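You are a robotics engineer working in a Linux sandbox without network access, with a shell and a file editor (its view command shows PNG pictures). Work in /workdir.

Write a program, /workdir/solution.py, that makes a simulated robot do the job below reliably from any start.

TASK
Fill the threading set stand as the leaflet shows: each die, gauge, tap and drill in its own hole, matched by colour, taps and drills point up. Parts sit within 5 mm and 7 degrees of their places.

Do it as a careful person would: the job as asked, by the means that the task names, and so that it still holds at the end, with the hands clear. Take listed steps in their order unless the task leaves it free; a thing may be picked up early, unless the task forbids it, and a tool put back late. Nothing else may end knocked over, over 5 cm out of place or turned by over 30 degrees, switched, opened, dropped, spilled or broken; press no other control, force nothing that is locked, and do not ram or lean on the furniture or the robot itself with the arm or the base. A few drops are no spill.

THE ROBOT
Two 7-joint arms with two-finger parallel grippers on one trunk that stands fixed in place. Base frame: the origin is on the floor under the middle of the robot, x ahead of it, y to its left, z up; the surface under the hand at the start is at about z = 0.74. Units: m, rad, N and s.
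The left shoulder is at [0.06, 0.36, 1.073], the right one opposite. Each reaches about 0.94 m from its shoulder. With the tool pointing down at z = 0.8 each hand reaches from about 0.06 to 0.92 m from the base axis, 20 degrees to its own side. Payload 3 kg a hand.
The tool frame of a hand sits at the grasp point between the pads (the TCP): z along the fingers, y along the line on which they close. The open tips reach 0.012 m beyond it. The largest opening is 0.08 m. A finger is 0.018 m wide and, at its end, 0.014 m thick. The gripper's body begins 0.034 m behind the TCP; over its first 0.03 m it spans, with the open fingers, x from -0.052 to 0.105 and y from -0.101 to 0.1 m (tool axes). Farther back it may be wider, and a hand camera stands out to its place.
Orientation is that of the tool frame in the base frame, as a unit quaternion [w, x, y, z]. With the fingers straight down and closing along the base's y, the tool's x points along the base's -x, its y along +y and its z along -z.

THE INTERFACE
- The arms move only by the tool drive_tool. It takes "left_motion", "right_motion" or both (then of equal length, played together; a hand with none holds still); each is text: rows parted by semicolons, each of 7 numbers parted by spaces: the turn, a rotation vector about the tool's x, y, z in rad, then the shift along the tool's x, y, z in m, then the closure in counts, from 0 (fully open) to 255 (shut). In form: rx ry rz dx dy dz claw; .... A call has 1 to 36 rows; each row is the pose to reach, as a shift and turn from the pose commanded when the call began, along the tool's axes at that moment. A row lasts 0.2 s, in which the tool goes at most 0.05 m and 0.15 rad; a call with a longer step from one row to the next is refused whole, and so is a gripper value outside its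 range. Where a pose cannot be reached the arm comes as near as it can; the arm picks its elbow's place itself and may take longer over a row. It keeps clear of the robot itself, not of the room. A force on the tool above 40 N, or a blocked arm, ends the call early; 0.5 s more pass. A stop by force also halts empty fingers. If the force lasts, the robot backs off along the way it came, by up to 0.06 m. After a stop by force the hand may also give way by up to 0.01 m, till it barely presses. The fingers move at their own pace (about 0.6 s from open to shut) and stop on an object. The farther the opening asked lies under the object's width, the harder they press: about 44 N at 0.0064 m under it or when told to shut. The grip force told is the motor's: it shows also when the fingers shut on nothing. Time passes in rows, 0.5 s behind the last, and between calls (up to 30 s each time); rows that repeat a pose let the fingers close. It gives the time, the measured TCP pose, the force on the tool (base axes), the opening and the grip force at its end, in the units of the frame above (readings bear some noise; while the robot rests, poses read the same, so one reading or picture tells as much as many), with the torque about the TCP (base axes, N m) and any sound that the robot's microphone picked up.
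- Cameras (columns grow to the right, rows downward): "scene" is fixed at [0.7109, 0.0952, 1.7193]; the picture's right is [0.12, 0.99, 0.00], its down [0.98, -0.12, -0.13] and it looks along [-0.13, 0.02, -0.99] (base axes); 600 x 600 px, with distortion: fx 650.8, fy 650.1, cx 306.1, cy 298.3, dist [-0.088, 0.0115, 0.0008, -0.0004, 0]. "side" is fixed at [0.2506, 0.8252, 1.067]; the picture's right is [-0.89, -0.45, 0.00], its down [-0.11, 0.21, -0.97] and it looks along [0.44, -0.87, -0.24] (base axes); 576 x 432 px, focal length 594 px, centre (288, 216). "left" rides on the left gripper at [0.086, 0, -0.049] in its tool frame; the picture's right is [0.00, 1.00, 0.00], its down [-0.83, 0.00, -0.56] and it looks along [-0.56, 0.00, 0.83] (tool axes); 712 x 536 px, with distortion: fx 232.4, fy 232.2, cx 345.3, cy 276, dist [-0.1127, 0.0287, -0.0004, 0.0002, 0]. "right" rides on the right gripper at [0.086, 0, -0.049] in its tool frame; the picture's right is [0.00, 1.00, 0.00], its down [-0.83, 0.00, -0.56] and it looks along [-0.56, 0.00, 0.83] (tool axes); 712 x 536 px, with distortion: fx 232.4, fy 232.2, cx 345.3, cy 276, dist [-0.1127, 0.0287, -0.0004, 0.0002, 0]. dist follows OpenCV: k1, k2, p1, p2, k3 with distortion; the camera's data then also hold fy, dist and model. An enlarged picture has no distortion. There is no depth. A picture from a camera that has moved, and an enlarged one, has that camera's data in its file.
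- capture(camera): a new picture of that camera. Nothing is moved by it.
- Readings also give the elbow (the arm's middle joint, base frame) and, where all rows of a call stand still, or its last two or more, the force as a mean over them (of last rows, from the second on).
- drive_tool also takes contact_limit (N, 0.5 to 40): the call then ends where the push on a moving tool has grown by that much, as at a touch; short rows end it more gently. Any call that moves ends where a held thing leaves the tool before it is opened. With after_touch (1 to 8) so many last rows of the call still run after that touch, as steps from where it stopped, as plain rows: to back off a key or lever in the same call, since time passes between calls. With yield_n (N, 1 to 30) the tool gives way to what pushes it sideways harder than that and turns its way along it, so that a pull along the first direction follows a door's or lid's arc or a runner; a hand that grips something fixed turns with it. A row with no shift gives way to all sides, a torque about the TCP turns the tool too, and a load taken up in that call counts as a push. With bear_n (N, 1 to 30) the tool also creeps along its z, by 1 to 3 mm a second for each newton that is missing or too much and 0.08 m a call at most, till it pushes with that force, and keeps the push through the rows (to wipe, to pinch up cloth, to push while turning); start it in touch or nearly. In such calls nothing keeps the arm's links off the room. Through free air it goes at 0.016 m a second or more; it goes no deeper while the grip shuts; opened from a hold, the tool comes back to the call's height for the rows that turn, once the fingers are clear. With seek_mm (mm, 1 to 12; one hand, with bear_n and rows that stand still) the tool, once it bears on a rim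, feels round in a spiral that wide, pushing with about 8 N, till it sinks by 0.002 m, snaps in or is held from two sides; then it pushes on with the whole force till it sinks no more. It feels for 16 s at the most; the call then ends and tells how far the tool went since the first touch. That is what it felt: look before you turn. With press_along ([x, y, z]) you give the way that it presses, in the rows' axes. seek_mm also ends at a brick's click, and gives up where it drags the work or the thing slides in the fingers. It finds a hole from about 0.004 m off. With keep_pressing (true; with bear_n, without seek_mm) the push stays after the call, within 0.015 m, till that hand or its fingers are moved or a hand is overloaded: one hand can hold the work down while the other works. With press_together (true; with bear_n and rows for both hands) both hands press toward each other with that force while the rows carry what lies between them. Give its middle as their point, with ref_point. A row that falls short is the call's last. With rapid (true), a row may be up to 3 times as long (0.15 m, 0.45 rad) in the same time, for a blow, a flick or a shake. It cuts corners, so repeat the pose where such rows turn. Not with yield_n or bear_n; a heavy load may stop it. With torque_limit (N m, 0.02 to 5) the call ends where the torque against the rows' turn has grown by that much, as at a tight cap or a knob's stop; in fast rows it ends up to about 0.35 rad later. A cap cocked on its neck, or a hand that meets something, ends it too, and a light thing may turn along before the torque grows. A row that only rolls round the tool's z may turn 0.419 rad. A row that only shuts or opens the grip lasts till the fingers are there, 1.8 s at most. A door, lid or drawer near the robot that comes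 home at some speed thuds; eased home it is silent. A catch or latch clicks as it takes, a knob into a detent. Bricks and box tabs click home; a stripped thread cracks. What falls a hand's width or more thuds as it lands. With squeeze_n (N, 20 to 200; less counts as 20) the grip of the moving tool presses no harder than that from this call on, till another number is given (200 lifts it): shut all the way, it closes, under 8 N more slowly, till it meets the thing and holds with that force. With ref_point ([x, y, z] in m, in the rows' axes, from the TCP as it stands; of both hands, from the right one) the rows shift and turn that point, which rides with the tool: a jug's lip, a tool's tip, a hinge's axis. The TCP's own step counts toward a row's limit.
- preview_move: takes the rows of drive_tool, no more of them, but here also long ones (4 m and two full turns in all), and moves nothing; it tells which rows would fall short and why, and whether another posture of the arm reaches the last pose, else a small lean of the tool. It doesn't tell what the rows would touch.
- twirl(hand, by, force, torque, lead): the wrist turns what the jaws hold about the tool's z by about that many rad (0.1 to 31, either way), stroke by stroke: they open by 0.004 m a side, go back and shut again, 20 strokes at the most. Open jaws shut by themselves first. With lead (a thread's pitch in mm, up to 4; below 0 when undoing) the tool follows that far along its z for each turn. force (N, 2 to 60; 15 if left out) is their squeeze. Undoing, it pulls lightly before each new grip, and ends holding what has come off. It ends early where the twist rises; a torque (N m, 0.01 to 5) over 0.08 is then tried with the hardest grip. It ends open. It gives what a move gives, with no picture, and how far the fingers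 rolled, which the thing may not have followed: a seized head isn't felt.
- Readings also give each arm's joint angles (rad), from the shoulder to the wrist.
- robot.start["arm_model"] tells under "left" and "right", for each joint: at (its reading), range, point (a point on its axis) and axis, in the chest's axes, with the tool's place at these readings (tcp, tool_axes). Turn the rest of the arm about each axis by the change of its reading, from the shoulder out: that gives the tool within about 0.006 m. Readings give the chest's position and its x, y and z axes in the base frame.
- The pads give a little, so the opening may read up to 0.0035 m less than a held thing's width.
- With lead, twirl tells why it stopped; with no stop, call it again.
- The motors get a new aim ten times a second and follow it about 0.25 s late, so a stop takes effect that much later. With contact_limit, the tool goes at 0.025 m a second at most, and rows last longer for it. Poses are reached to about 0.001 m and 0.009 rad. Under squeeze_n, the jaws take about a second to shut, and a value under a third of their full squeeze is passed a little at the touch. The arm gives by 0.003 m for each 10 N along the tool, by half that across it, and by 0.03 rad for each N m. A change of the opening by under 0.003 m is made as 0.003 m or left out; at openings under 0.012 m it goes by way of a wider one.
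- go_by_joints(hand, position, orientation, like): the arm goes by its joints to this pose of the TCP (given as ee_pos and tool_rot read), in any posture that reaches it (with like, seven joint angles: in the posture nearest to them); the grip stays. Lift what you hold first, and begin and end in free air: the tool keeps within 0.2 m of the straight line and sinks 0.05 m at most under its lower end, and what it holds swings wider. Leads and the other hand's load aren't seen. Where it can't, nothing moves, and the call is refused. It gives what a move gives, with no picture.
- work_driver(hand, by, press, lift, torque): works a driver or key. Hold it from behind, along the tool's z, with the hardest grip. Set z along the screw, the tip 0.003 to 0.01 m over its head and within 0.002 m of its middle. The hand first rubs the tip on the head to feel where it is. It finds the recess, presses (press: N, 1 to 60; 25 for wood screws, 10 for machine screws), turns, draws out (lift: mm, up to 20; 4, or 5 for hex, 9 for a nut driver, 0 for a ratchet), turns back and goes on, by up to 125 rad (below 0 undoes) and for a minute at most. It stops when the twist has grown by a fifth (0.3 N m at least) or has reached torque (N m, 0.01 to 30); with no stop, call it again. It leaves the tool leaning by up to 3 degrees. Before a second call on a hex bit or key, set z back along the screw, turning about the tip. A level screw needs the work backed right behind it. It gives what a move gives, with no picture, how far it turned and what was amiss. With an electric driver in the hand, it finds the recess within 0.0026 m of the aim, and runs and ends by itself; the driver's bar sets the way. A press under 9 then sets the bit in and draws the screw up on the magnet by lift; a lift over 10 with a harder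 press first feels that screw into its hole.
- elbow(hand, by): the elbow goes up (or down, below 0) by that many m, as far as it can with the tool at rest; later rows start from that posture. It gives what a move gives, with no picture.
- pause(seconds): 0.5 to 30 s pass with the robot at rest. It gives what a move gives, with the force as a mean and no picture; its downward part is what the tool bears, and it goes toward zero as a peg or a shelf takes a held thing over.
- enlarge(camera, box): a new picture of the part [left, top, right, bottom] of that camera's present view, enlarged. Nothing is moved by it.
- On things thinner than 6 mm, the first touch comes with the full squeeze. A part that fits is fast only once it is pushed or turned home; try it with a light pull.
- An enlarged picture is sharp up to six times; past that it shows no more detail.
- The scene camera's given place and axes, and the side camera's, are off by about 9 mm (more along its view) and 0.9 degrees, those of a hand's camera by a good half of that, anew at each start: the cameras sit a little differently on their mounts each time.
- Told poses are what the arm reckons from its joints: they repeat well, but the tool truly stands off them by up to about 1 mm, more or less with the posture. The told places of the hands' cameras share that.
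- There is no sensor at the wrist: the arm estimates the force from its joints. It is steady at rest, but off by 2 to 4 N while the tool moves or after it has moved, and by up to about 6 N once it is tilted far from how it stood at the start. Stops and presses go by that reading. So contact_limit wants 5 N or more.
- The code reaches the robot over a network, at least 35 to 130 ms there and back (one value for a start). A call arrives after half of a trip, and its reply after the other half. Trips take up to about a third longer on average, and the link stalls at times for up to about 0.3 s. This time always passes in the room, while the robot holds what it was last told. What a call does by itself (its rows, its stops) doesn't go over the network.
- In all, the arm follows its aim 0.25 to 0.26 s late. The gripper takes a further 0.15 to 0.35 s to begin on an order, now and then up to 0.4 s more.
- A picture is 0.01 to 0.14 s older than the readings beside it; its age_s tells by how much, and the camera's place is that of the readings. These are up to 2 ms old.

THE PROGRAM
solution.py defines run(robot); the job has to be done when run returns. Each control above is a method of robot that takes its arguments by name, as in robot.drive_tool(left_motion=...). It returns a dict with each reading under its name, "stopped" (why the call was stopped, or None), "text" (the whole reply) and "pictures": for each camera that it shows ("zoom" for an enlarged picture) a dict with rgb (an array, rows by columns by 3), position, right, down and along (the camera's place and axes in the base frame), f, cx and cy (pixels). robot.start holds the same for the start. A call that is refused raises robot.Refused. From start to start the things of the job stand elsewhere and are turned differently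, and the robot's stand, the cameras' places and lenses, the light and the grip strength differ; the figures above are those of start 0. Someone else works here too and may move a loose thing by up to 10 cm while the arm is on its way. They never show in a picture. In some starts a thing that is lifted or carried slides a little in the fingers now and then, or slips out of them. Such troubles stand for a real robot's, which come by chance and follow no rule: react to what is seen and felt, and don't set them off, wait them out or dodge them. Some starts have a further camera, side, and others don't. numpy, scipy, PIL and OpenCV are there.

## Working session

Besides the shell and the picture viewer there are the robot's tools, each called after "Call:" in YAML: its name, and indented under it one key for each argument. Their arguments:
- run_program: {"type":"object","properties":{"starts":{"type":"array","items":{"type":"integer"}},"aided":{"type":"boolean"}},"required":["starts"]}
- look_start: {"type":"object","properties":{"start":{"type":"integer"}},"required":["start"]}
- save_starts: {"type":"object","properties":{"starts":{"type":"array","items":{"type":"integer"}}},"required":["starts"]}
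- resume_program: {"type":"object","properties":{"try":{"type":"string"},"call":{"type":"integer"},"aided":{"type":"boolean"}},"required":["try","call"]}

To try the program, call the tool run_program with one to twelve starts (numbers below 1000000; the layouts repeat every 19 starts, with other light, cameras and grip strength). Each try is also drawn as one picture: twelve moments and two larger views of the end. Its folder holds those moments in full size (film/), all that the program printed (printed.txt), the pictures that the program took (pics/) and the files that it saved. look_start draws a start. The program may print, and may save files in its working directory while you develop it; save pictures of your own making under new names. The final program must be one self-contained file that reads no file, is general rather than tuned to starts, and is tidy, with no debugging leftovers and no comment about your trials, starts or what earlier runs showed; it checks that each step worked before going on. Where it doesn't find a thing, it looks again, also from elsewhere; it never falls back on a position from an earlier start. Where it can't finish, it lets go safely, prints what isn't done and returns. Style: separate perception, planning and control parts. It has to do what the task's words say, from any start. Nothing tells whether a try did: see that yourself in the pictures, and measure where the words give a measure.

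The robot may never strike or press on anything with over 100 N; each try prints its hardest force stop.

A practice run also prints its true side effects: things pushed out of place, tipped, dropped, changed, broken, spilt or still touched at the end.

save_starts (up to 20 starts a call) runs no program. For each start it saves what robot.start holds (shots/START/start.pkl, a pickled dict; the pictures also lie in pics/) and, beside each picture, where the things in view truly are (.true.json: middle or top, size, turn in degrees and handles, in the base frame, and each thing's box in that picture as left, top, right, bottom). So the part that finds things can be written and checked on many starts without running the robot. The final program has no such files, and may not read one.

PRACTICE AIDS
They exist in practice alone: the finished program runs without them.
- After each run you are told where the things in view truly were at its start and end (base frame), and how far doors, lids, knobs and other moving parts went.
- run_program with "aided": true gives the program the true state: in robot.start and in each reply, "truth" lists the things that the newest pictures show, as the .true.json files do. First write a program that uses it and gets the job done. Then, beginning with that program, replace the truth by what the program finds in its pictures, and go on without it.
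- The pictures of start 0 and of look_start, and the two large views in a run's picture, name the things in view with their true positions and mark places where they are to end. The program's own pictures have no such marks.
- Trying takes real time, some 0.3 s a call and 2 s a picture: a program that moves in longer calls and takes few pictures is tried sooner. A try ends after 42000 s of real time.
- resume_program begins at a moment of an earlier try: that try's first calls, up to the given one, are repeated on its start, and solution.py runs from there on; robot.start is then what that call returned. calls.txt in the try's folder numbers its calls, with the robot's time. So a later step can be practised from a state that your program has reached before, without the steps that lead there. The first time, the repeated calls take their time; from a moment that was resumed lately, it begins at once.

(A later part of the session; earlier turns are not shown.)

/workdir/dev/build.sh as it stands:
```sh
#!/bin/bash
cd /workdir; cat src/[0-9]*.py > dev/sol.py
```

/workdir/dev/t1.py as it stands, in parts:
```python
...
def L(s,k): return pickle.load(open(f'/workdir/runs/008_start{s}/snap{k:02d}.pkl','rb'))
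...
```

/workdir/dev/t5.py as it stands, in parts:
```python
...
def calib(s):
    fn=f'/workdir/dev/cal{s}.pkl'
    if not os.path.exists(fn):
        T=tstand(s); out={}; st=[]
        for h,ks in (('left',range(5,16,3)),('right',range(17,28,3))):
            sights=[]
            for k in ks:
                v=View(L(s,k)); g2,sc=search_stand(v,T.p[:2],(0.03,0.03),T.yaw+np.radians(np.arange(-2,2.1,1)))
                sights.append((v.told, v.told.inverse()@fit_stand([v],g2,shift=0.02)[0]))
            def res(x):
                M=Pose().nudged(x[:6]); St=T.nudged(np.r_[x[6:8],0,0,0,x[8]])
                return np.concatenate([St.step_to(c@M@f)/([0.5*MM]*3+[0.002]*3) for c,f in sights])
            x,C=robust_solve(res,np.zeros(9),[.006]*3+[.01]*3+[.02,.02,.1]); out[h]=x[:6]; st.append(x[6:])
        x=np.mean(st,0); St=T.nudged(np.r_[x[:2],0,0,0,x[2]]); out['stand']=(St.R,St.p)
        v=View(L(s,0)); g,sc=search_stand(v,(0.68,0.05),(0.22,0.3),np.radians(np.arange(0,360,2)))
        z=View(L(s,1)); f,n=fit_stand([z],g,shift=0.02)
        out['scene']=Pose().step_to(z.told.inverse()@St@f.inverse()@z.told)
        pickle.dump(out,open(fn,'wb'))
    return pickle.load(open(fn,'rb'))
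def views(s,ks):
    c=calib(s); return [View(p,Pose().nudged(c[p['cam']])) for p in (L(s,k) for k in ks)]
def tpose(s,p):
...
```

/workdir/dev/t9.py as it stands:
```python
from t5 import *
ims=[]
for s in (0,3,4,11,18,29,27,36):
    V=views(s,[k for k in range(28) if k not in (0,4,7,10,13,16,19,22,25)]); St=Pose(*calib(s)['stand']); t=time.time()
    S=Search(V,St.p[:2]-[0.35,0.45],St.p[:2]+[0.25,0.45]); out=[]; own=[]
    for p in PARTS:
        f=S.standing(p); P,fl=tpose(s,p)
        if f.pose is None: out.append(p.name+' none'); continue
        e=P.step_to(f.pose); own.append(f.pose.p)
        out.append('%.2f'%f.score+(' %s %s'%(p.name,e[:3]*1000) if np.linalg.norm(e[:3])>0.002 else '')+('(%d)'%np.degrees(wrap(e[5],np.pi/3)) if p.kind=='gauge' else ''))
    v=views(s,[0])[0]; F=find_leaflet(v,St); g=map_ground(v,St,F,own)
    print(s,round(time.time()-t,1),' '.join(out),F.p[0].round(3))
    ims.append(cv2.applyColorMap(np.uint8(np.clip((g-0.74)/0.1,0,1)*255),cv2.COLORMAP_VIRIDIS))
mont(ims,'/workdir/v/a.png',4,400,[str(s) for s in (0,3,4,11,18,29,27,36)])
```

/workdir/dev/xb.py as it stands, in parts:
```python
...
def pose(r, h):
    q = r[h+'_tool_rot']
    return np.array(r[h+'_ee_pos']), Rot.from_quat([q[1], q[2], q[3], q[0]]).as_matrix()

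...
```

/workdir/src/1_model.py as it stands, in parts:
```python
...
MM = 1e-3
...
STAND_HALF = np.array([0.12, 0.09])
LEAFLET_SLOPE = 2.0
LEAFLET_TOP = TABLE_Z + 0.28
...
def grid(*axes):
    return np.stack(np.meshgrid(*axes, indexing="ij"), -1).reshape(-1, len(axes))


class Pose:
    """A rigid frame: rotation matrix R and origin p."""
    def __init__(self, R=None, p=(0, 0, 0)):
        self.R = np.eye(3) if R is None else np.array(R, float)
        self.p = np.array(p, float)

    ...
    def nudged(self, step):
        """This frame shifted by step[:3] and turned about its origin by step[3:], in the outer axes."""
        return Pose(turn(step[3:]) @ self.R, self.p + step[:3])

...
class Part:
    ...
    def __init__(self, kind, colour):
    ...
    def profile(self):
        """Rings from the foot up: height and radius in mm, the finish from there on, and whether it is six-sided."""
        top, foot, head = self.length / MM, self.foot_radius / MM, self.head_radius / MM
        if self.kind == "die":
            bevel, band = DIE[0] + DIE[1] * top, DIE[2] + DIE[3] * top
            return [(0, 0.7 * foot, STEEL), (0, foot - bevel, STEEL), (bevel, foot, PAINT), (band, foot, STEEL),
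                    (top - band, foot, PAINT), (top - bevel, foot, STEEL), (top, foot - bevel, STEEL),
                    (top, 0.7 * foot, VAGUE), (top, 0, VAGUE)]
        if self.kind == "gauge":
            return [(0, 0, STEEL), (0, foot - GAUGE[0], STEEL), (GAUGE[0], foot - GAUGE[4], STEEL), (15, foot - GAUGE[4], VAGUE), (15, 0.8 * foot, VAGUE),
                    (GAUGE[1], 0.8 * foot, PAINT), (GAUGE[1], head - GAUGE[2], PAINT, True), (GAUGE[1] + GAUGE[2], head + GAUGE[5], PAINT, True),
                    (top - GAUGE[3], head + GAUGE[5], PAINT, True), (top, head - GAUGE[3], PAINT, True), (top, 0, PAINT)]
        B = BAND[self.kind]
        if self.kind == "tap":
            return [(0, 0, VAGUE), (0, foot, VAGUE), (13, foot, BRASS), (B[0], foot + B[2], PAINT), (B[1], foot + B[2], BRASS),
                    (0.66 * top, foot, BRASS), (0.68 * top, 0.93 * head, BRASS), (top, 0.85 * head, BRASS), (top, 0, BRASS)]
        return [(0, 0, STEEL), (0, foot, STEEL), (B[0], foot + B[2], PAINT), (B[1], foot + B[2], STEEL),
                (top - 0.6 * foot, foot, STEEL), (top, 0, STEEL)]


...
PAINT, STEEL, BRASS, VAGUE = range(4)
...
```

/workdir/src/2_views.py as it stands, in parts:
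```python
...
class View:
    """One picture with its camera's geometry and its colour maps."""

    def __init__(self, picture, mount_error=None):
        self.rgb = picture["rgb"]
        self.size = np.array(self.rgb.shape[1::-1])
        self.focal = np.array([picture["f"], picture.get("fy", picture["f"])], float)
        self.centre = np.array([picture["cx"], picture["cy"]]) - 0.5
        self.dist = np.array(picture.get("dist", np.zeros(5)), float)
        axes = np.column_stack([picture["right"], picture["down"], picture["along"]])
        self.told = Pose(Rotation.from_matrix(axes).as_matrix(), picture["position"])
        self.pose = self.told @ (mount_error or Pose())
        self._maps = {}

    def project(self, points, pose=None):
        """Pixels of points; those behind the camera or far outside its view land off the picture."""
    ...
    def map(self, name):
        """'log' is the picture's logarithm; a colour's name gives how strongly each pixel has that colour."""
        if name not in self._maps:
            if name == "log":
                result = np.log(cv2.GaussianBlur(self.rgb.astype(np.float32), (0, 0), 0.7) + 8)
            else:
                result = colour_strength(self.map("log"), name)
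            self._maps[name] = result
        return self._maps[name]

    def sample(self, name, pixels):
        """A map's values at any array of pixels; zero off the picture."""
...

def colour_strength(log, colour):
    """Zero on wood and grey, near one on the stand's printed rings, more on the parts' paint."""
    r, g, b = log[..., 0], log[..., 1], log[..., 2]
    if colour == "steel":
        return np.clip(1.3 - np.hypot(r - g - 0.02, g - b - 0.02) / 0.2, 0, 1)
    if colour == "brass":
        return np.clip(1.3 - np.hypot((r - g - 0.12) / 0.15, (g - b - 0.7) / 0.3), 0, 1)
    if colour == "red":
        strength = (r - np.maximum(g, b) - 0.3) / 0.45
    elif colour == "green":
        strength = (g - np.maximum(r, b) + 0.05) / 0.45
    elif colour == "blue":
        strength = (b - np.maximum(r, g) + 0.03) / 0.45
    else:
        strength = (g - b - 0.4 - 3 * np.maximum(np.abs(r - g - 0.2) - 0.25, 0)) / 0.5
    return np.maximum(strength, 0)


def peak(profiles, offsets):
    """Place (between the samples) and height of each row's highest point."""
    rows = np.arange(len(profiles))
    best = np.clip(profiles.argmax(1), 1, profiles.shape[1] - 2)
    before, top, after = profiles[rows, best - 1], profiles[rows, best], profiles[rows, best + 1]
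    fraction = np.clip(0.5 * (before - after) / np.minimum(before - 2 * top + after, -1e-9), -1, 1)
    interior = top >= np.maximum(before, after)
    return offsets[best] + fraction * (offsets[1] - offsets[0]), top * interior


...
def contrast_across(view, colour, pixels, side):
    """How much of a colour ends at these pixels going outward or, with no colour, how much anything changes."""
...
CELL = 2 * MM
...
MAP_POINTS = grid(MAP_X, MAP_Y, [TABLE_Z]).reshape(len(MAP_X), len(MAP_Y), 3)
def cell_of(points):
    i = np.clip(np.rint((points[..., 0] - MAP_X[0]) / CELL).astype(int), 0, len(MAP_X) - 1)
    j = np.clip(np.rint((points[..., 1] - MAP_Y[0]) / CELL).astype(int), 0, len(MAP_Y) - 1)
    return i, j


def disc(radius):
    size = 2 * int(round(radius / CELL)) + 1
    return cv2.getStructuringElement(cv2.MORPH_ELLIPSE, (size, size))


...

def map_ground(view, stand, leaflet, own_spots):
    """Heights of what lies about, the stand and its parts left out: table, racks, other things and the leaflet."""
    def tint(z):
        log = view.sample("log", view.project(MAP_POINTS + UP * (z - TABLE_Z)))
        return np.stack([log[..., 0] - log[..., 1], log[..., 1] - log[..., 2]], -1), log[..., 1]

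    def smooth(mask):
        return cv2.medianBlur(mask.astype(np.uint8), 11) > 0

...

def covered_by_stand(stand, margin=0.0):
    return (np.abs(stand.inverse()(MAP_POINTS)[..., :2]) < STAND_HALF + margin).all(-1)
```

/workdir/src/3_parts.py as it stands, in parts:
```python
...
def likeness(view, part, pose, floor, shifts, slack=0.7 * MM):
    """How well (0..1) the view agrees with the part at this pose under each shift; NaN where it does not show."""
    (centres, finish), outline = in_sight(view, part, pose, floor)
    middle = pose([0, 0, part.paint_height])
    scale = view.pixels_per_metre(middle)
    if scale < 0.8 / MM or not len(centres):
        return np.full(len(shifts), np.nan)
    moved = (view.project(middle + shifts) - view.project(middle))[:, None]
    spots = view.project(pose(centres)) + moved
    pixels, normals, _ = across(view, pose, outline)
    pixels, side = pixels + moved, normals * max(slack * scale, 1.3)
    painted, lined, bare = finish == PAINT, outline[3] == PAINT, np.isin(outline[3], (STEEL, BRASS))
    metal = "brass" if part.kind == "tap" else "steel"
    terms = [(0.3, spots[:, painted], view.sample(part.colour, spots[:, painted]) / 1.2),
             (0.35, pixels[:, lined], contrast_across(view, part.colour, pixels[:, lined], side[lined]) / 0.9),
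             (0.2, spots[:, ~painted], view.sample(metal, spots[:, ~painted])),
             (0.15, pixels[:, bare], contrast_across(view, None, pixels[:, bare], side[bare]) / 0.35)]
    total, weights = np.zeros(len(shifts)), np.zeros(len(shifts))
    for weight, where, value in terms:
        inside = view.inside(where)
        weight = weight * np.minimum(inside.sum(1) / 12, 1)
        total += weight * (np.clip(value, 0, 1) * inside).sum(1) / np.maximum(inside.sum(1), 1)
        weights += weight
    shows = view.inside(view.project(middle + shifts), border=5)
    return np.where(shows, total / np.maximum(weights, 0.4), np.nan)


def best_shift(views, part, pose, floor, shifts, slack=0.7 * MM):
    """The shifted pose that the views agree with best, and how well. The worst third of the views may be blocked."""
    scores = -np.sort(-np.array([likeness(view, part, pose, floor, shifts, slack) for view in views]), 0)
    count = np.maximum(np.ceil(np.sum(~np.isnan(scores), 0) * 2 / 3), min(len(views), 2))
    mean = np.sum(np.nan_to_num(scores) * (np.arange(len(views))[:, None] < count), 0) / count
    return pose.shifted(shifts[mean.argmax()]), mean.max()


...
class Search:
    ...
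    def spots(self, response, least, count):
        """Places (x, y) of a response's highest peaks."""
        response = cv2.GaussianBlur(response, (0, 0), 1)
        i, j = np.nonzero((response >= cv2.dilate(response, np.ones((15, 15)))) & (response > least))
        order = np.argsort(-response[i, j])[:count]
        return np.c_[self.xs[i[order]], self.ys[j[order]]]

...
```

```bash
cd /workdir; python3 - <<'EOF'
s=open('src/2_views.py').read()
s=s.replace('''    def __init__(self, picture, mount_error=None):
        self.rgb = picture["rgb"]''','''    def __init__(self, picture, mount_error=None, cast=(0, 0, 0)):
        self.picture, self.rgb, self.cast = picture, picture["rgb"], np.array(cast, np.float32)''')
s=s.replace("(0, 0), 0.7) + 8)","(0, 0), 0.7) + 8) - self.cast")
i=s.index('def colour_strength'); j=s.index('def peak(')
s=s[:i]+'''def ramp(value, zero, one):
    return np.clip((value - zero) / (one - zero), 0, 1)


def colour_strength(log, colour):
    """Zero on wood. For the four colours near one on the stand's printed rings and more on the parts' paint."""
    r, g, b = log[..., 0], log[..., 1], log[..., 2]
    if colour == "steel":
        return ramp(g - b, 0.29, 0.19) * ramp(g - b, -0.3, -0.2) * ramp(np.abs(r - g - 0.05), 0.2, 0.13)
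    if colour == "brass":
        return ramp(g - b, 0.32, 0.44) * ramp(g - b, 1.3, 1.0) * ramp(np.abs(r - g - 0.16), 0.22, 0.14)
    if colour == "red":
        strength = (r - np.maximum(g, b) - 0.3) / 0.45
    elif colour == "green":
        strength = (g - np.maximum(r, b) + 0.05) / 0.45
    elif colour == "blue":
        strength = (b - np.maximum(r, g) + 0.03) / 0.45
    else:
        strength = (g - b - 0.38 - 3 * np.maximum(np.abs(r - g - 0.2) - 0.25, 0)) / 0.5
    return np.maximum(strength, 0)


def colour_cast(view, stand):
    """The camera's colour cast, from how the stand's bare wood looks in one of its views."""
    pixels = view.project(stand(grid(np.arange(-0.1, 0.1, 0.004), np.arange(-0.08, 0.08, 0.004), [0])))
    log = view.sample("log", pixels[view.inside(pixels)]) + view.cast
    return np.median(log - log[:, 1:2], 0) - WOOD_TINT


'''+s[j:]
i=s.index('def map_ground'); j=s.index('def covered_by_stand')
s=s[:i]+'''def map_clutter(view, stand):
    """Where the view shows something other than bare table or the stand; things as small as the parts are left out."""
    log = view.sample("log", view.project(MAP_POINTS))
    tint = log - log[..., 1:2] - WOOD_TINT
    wood = (np.abs(tint[..., 0]) < 0.06) & (np.abs(tint[..., 2] + 0.02) < 0.15) & (log[..., 1] > 0)
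    other = cv2.medianBlur((~wood & ~covered_by_stand(stand, 20 * MM)).astype(np.uint8), 9)
    return cv2.morphologyEx(other, cv2.MORPH_OPEN, disc(24 * MM)) > 0


def map_racks(slots):
    """Where the racks are, from the places of the parts that stand in them."""
    mask = np.zeros(MAP_POINTS.shape[:2], np.uint8)
    if not len(slots):
        return mask > 0
    cells = np.column_stack(cell_of(np.array(slots))[::-1])
    for cell in cells:
        cv2.circle(mask, (int(cell[0]), int(cell[1])), int(45 * MM / CELL), 1, -1)
    count, labels = cv2.connectedComponents(mask)
    mask[:] = 0
    for label in range(1, count):
        middle, size, angle = cv2.minAreaRect(cells[labels[cells[:, 1], cells[:, 0]] == label].astype(np.float32))
        size = np.array(size) + np.where(np.array(size) * CELL > 0.1, 68, 54) * MM / CELL
        cv2.fillConvexPoly(mask, np.int32(np.rint(cv2.boxPoints((middle, tuple(size), angle)))), 1)
    return mask > 0


'''+s[j:]
open('src/2_views.py','w').write(s)
s=open('src/1_model.py').read()
s=s.replace("LEAFLET_SLOPE","WOOD_TINT = np.array([0.13, 0.0, -0.3])  # logarithms of red, green and blue over green\nLEAFLET_SLOPE")
s=s.replace("(top, 0.7 * foot, VAGUE), (top, 0, VAGUE)]","(top, 0.85 * foot, STEEL), (top, 0.7 * foot, VAGUE), (top, 0, VAGUE)]")
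open('src/1_model.py','w').write(s)
s=open('src/3_parts.py').read()
i=s.index('    terms = ['); j=s.index('def best_shift')
s=s[:i]+'''
    def share(where, value):
        inside = view.inside(where)
        return (np.clip(value, 0, 1) * inside).sum(1), inside.sum(1)

    fill, rim, shine, flank = (
        share(spots[:, painted], view.sample(part.colour, spots[:, painted]) / 1.2),
        share(pixels[:, lined], contrast_across(view, part.colour, pixels[:, lined], side[lined]) / 0.9),
        share(spots[:, ~painted], view.sample(metal, spots[:, ~painted]) / 0.8),
        share(pixels[:, bare], contrast_across(view, None, pixels[:, bare], side[bare]) / 0.35))
    paint = sum(total / (count + 1) for total, count in (fill, rim)) / 2
    body = sum(weight * (total + 4 * paint) / (count + 4) for weight, (total, count) in ((0.65, shine), (0.35, flank)))
    weight = 0.15 if part.kind == "gauge" else 0.5
    shows = view.inside(view.project(middle + shifts), border=5)
    return np.where(shows, paint ** (1 - weight) * body ** weight, np.nan)


'''+s[j:]
s=s.replace("The worst third of the views may be blocked","Half of the views may be blocked").replace("* 2 / 3), min","/ 2), min")
open('src/3_parts.py','w').write(s)
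s=open('dev/t5.py').read()
s=s.replace("        pickle.dump(out","        out['cast']={h:colour_cast(View(L(s,k),Pose().nudged(out[h])),St) for h,k in (('scene',1),('left',11),('right',23))}\n        pickle.dump(out").replace("View(p,Pose().nudged(c[p['cam']]))","View(p,Pose().nudged(c[p['cam']]),c['cast'][p['cam']])")
open('dev/t5.py','w').write(s)
s=open('dev/t9.py').read()
s=s.replace("g=map_ground(v,St,F,own)","g=0.74+0.03*map_clutter(v,St)+0.06*map_racks(own)").replace("; own.append(f.pose.p)","; own+=[f.pose.p]*(f.floor>0.75 and f.score>0.55)")
open('dev/t9.py','w').write(s)
EOF
rm dev/cal*.pkl; dev/build.sh; cd dev; python3 t9.py
```

```text
Traceback (most recent call last):
  File "/workdir/dev/t9.py", line 9, in <module>
    e=P.step_to(f.pose); own+=[f.pose.p]*(f.floor>0.75 and f.score>0.55)
                              ~~~~~~~~~~^^~~~~~~~~~~~~~~~~~~~~~~~~~~~~~~
TypeError: can't multiply sequence by non-int of type 'numpy.bool'
```

View /workdir/v/a.png

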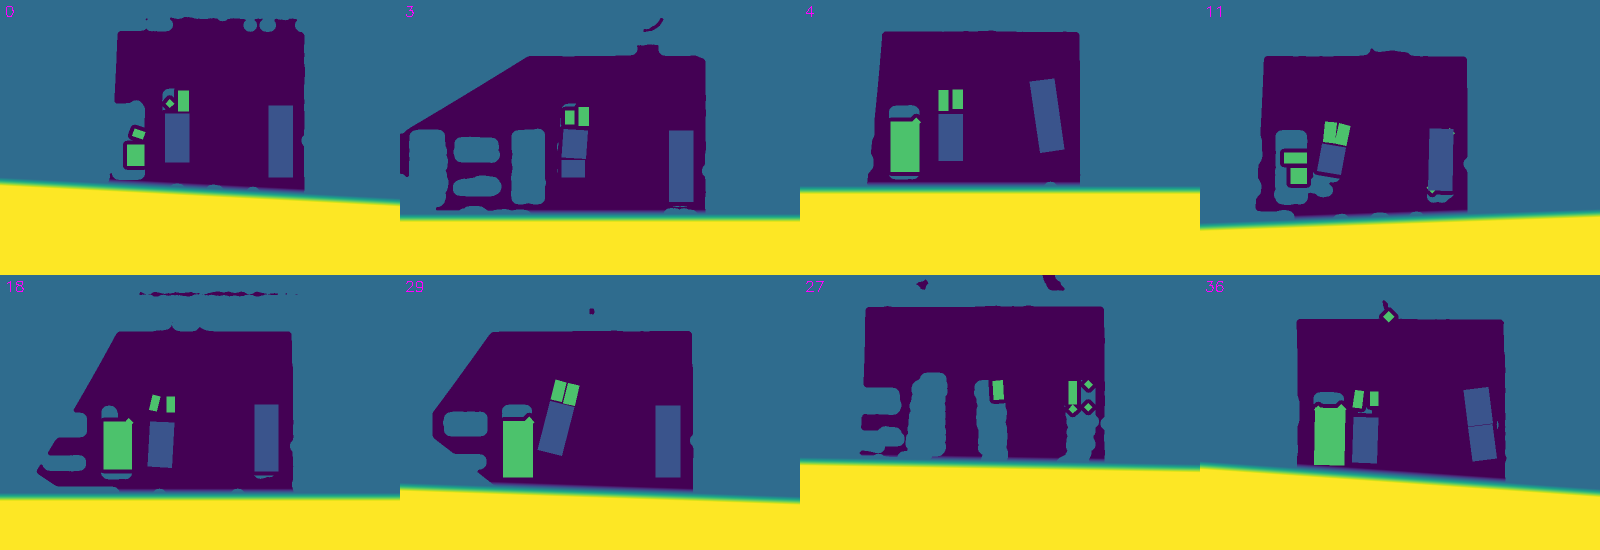

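```bash
cd /workdir/dev; sed -i 's/\*(f.floor>0.75 and f.score>0.55)/*bool(f.floor>0.75 and f.score>0.55)/' t9.py; python3 t9.py
```

```text
0 4.7 0.77 0.79 0.82 0.72 0.98(1) 0.90(8) 0.93(-1) 0.88(-1) 0.73 yellow tap [-0.82  0.27 -3.13] 0.76 0.84 0.76 0.83 0.73 0.80 0.82 0.84
3 4.7 0.32 yellow die [ 209.95 -157.81    0.14] 0.75 0.77 0.82 0.98(10) 0.83(2) 0.95 red gauge [-1.4   1.44 -0.11](1) 0.47 green gauge [-15.65  -4.76   5.93](2) 0.73 yellow tap [-0.41  1.27 -3.57] 0.78 0.81 0.79 0.85 0.73 0.77 red drill [-1.06  1.98 -0.42] 0.84 0.937
4 4.7 0.64 0.74 0.79 0.83 0.98(7) 0.86(7) 0.94(2) 0.68(15) 0.73 yellow tap [ 0.35 -1.06 -2.85] 0.77 0.82 0.85 0.84 0.73 0.76 0.68 green drill [ 0.21  1.23 -2.38] 0.825
11 4.6 0.62 0.70 0.69 0.85 0.96(9) 0.83(6) 0.94(-1) 0.90(1) 0.73 0.74 0.77 0.73 0.77 0.72 0.76 0.78 0.947
18 4.5 0.53 0.58 0.73 0.61 0.98(-8) 0.81(8) 0.94(2) 0.90(0) 0.73 0.76 0.81 0.79 0.79 0.70 0.78 0.82 0.953
29 4.4 0.57 0.67 0.77 0.69 0.99(-2) 0.85(10) 0.95(0) 0.87(0) 0.71 0.71 0.78 0.70 0.82 0.75 0.81 0.77 0.943
27 4.1 0.71 0.74 0.80 0.81 0.99(-2) 0.88(-3) 0.94(3) 0.86(4) 0.59 yellow tap [ 29.91 -27.58  -4.1 ] 0.82 0.81 0.79 0.52 yellow drill [-117.84   -4.65   -0.9 ] 0.64 blue drill [-57.37 351.21  -0.38] 0.58 red drill [-57.99 351.06   0.2 ] 0.62 green drill [ -57.16 -353.72    0.22] 0.828
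36 4.4 0.57 0.77 0.81 0.82 0.98(2) 0.84(9) 0.93(-1) 0.91(-6) 0.74 0.69 0.81 0.82 0.83 0.77 0.81 0.66 0.889
```

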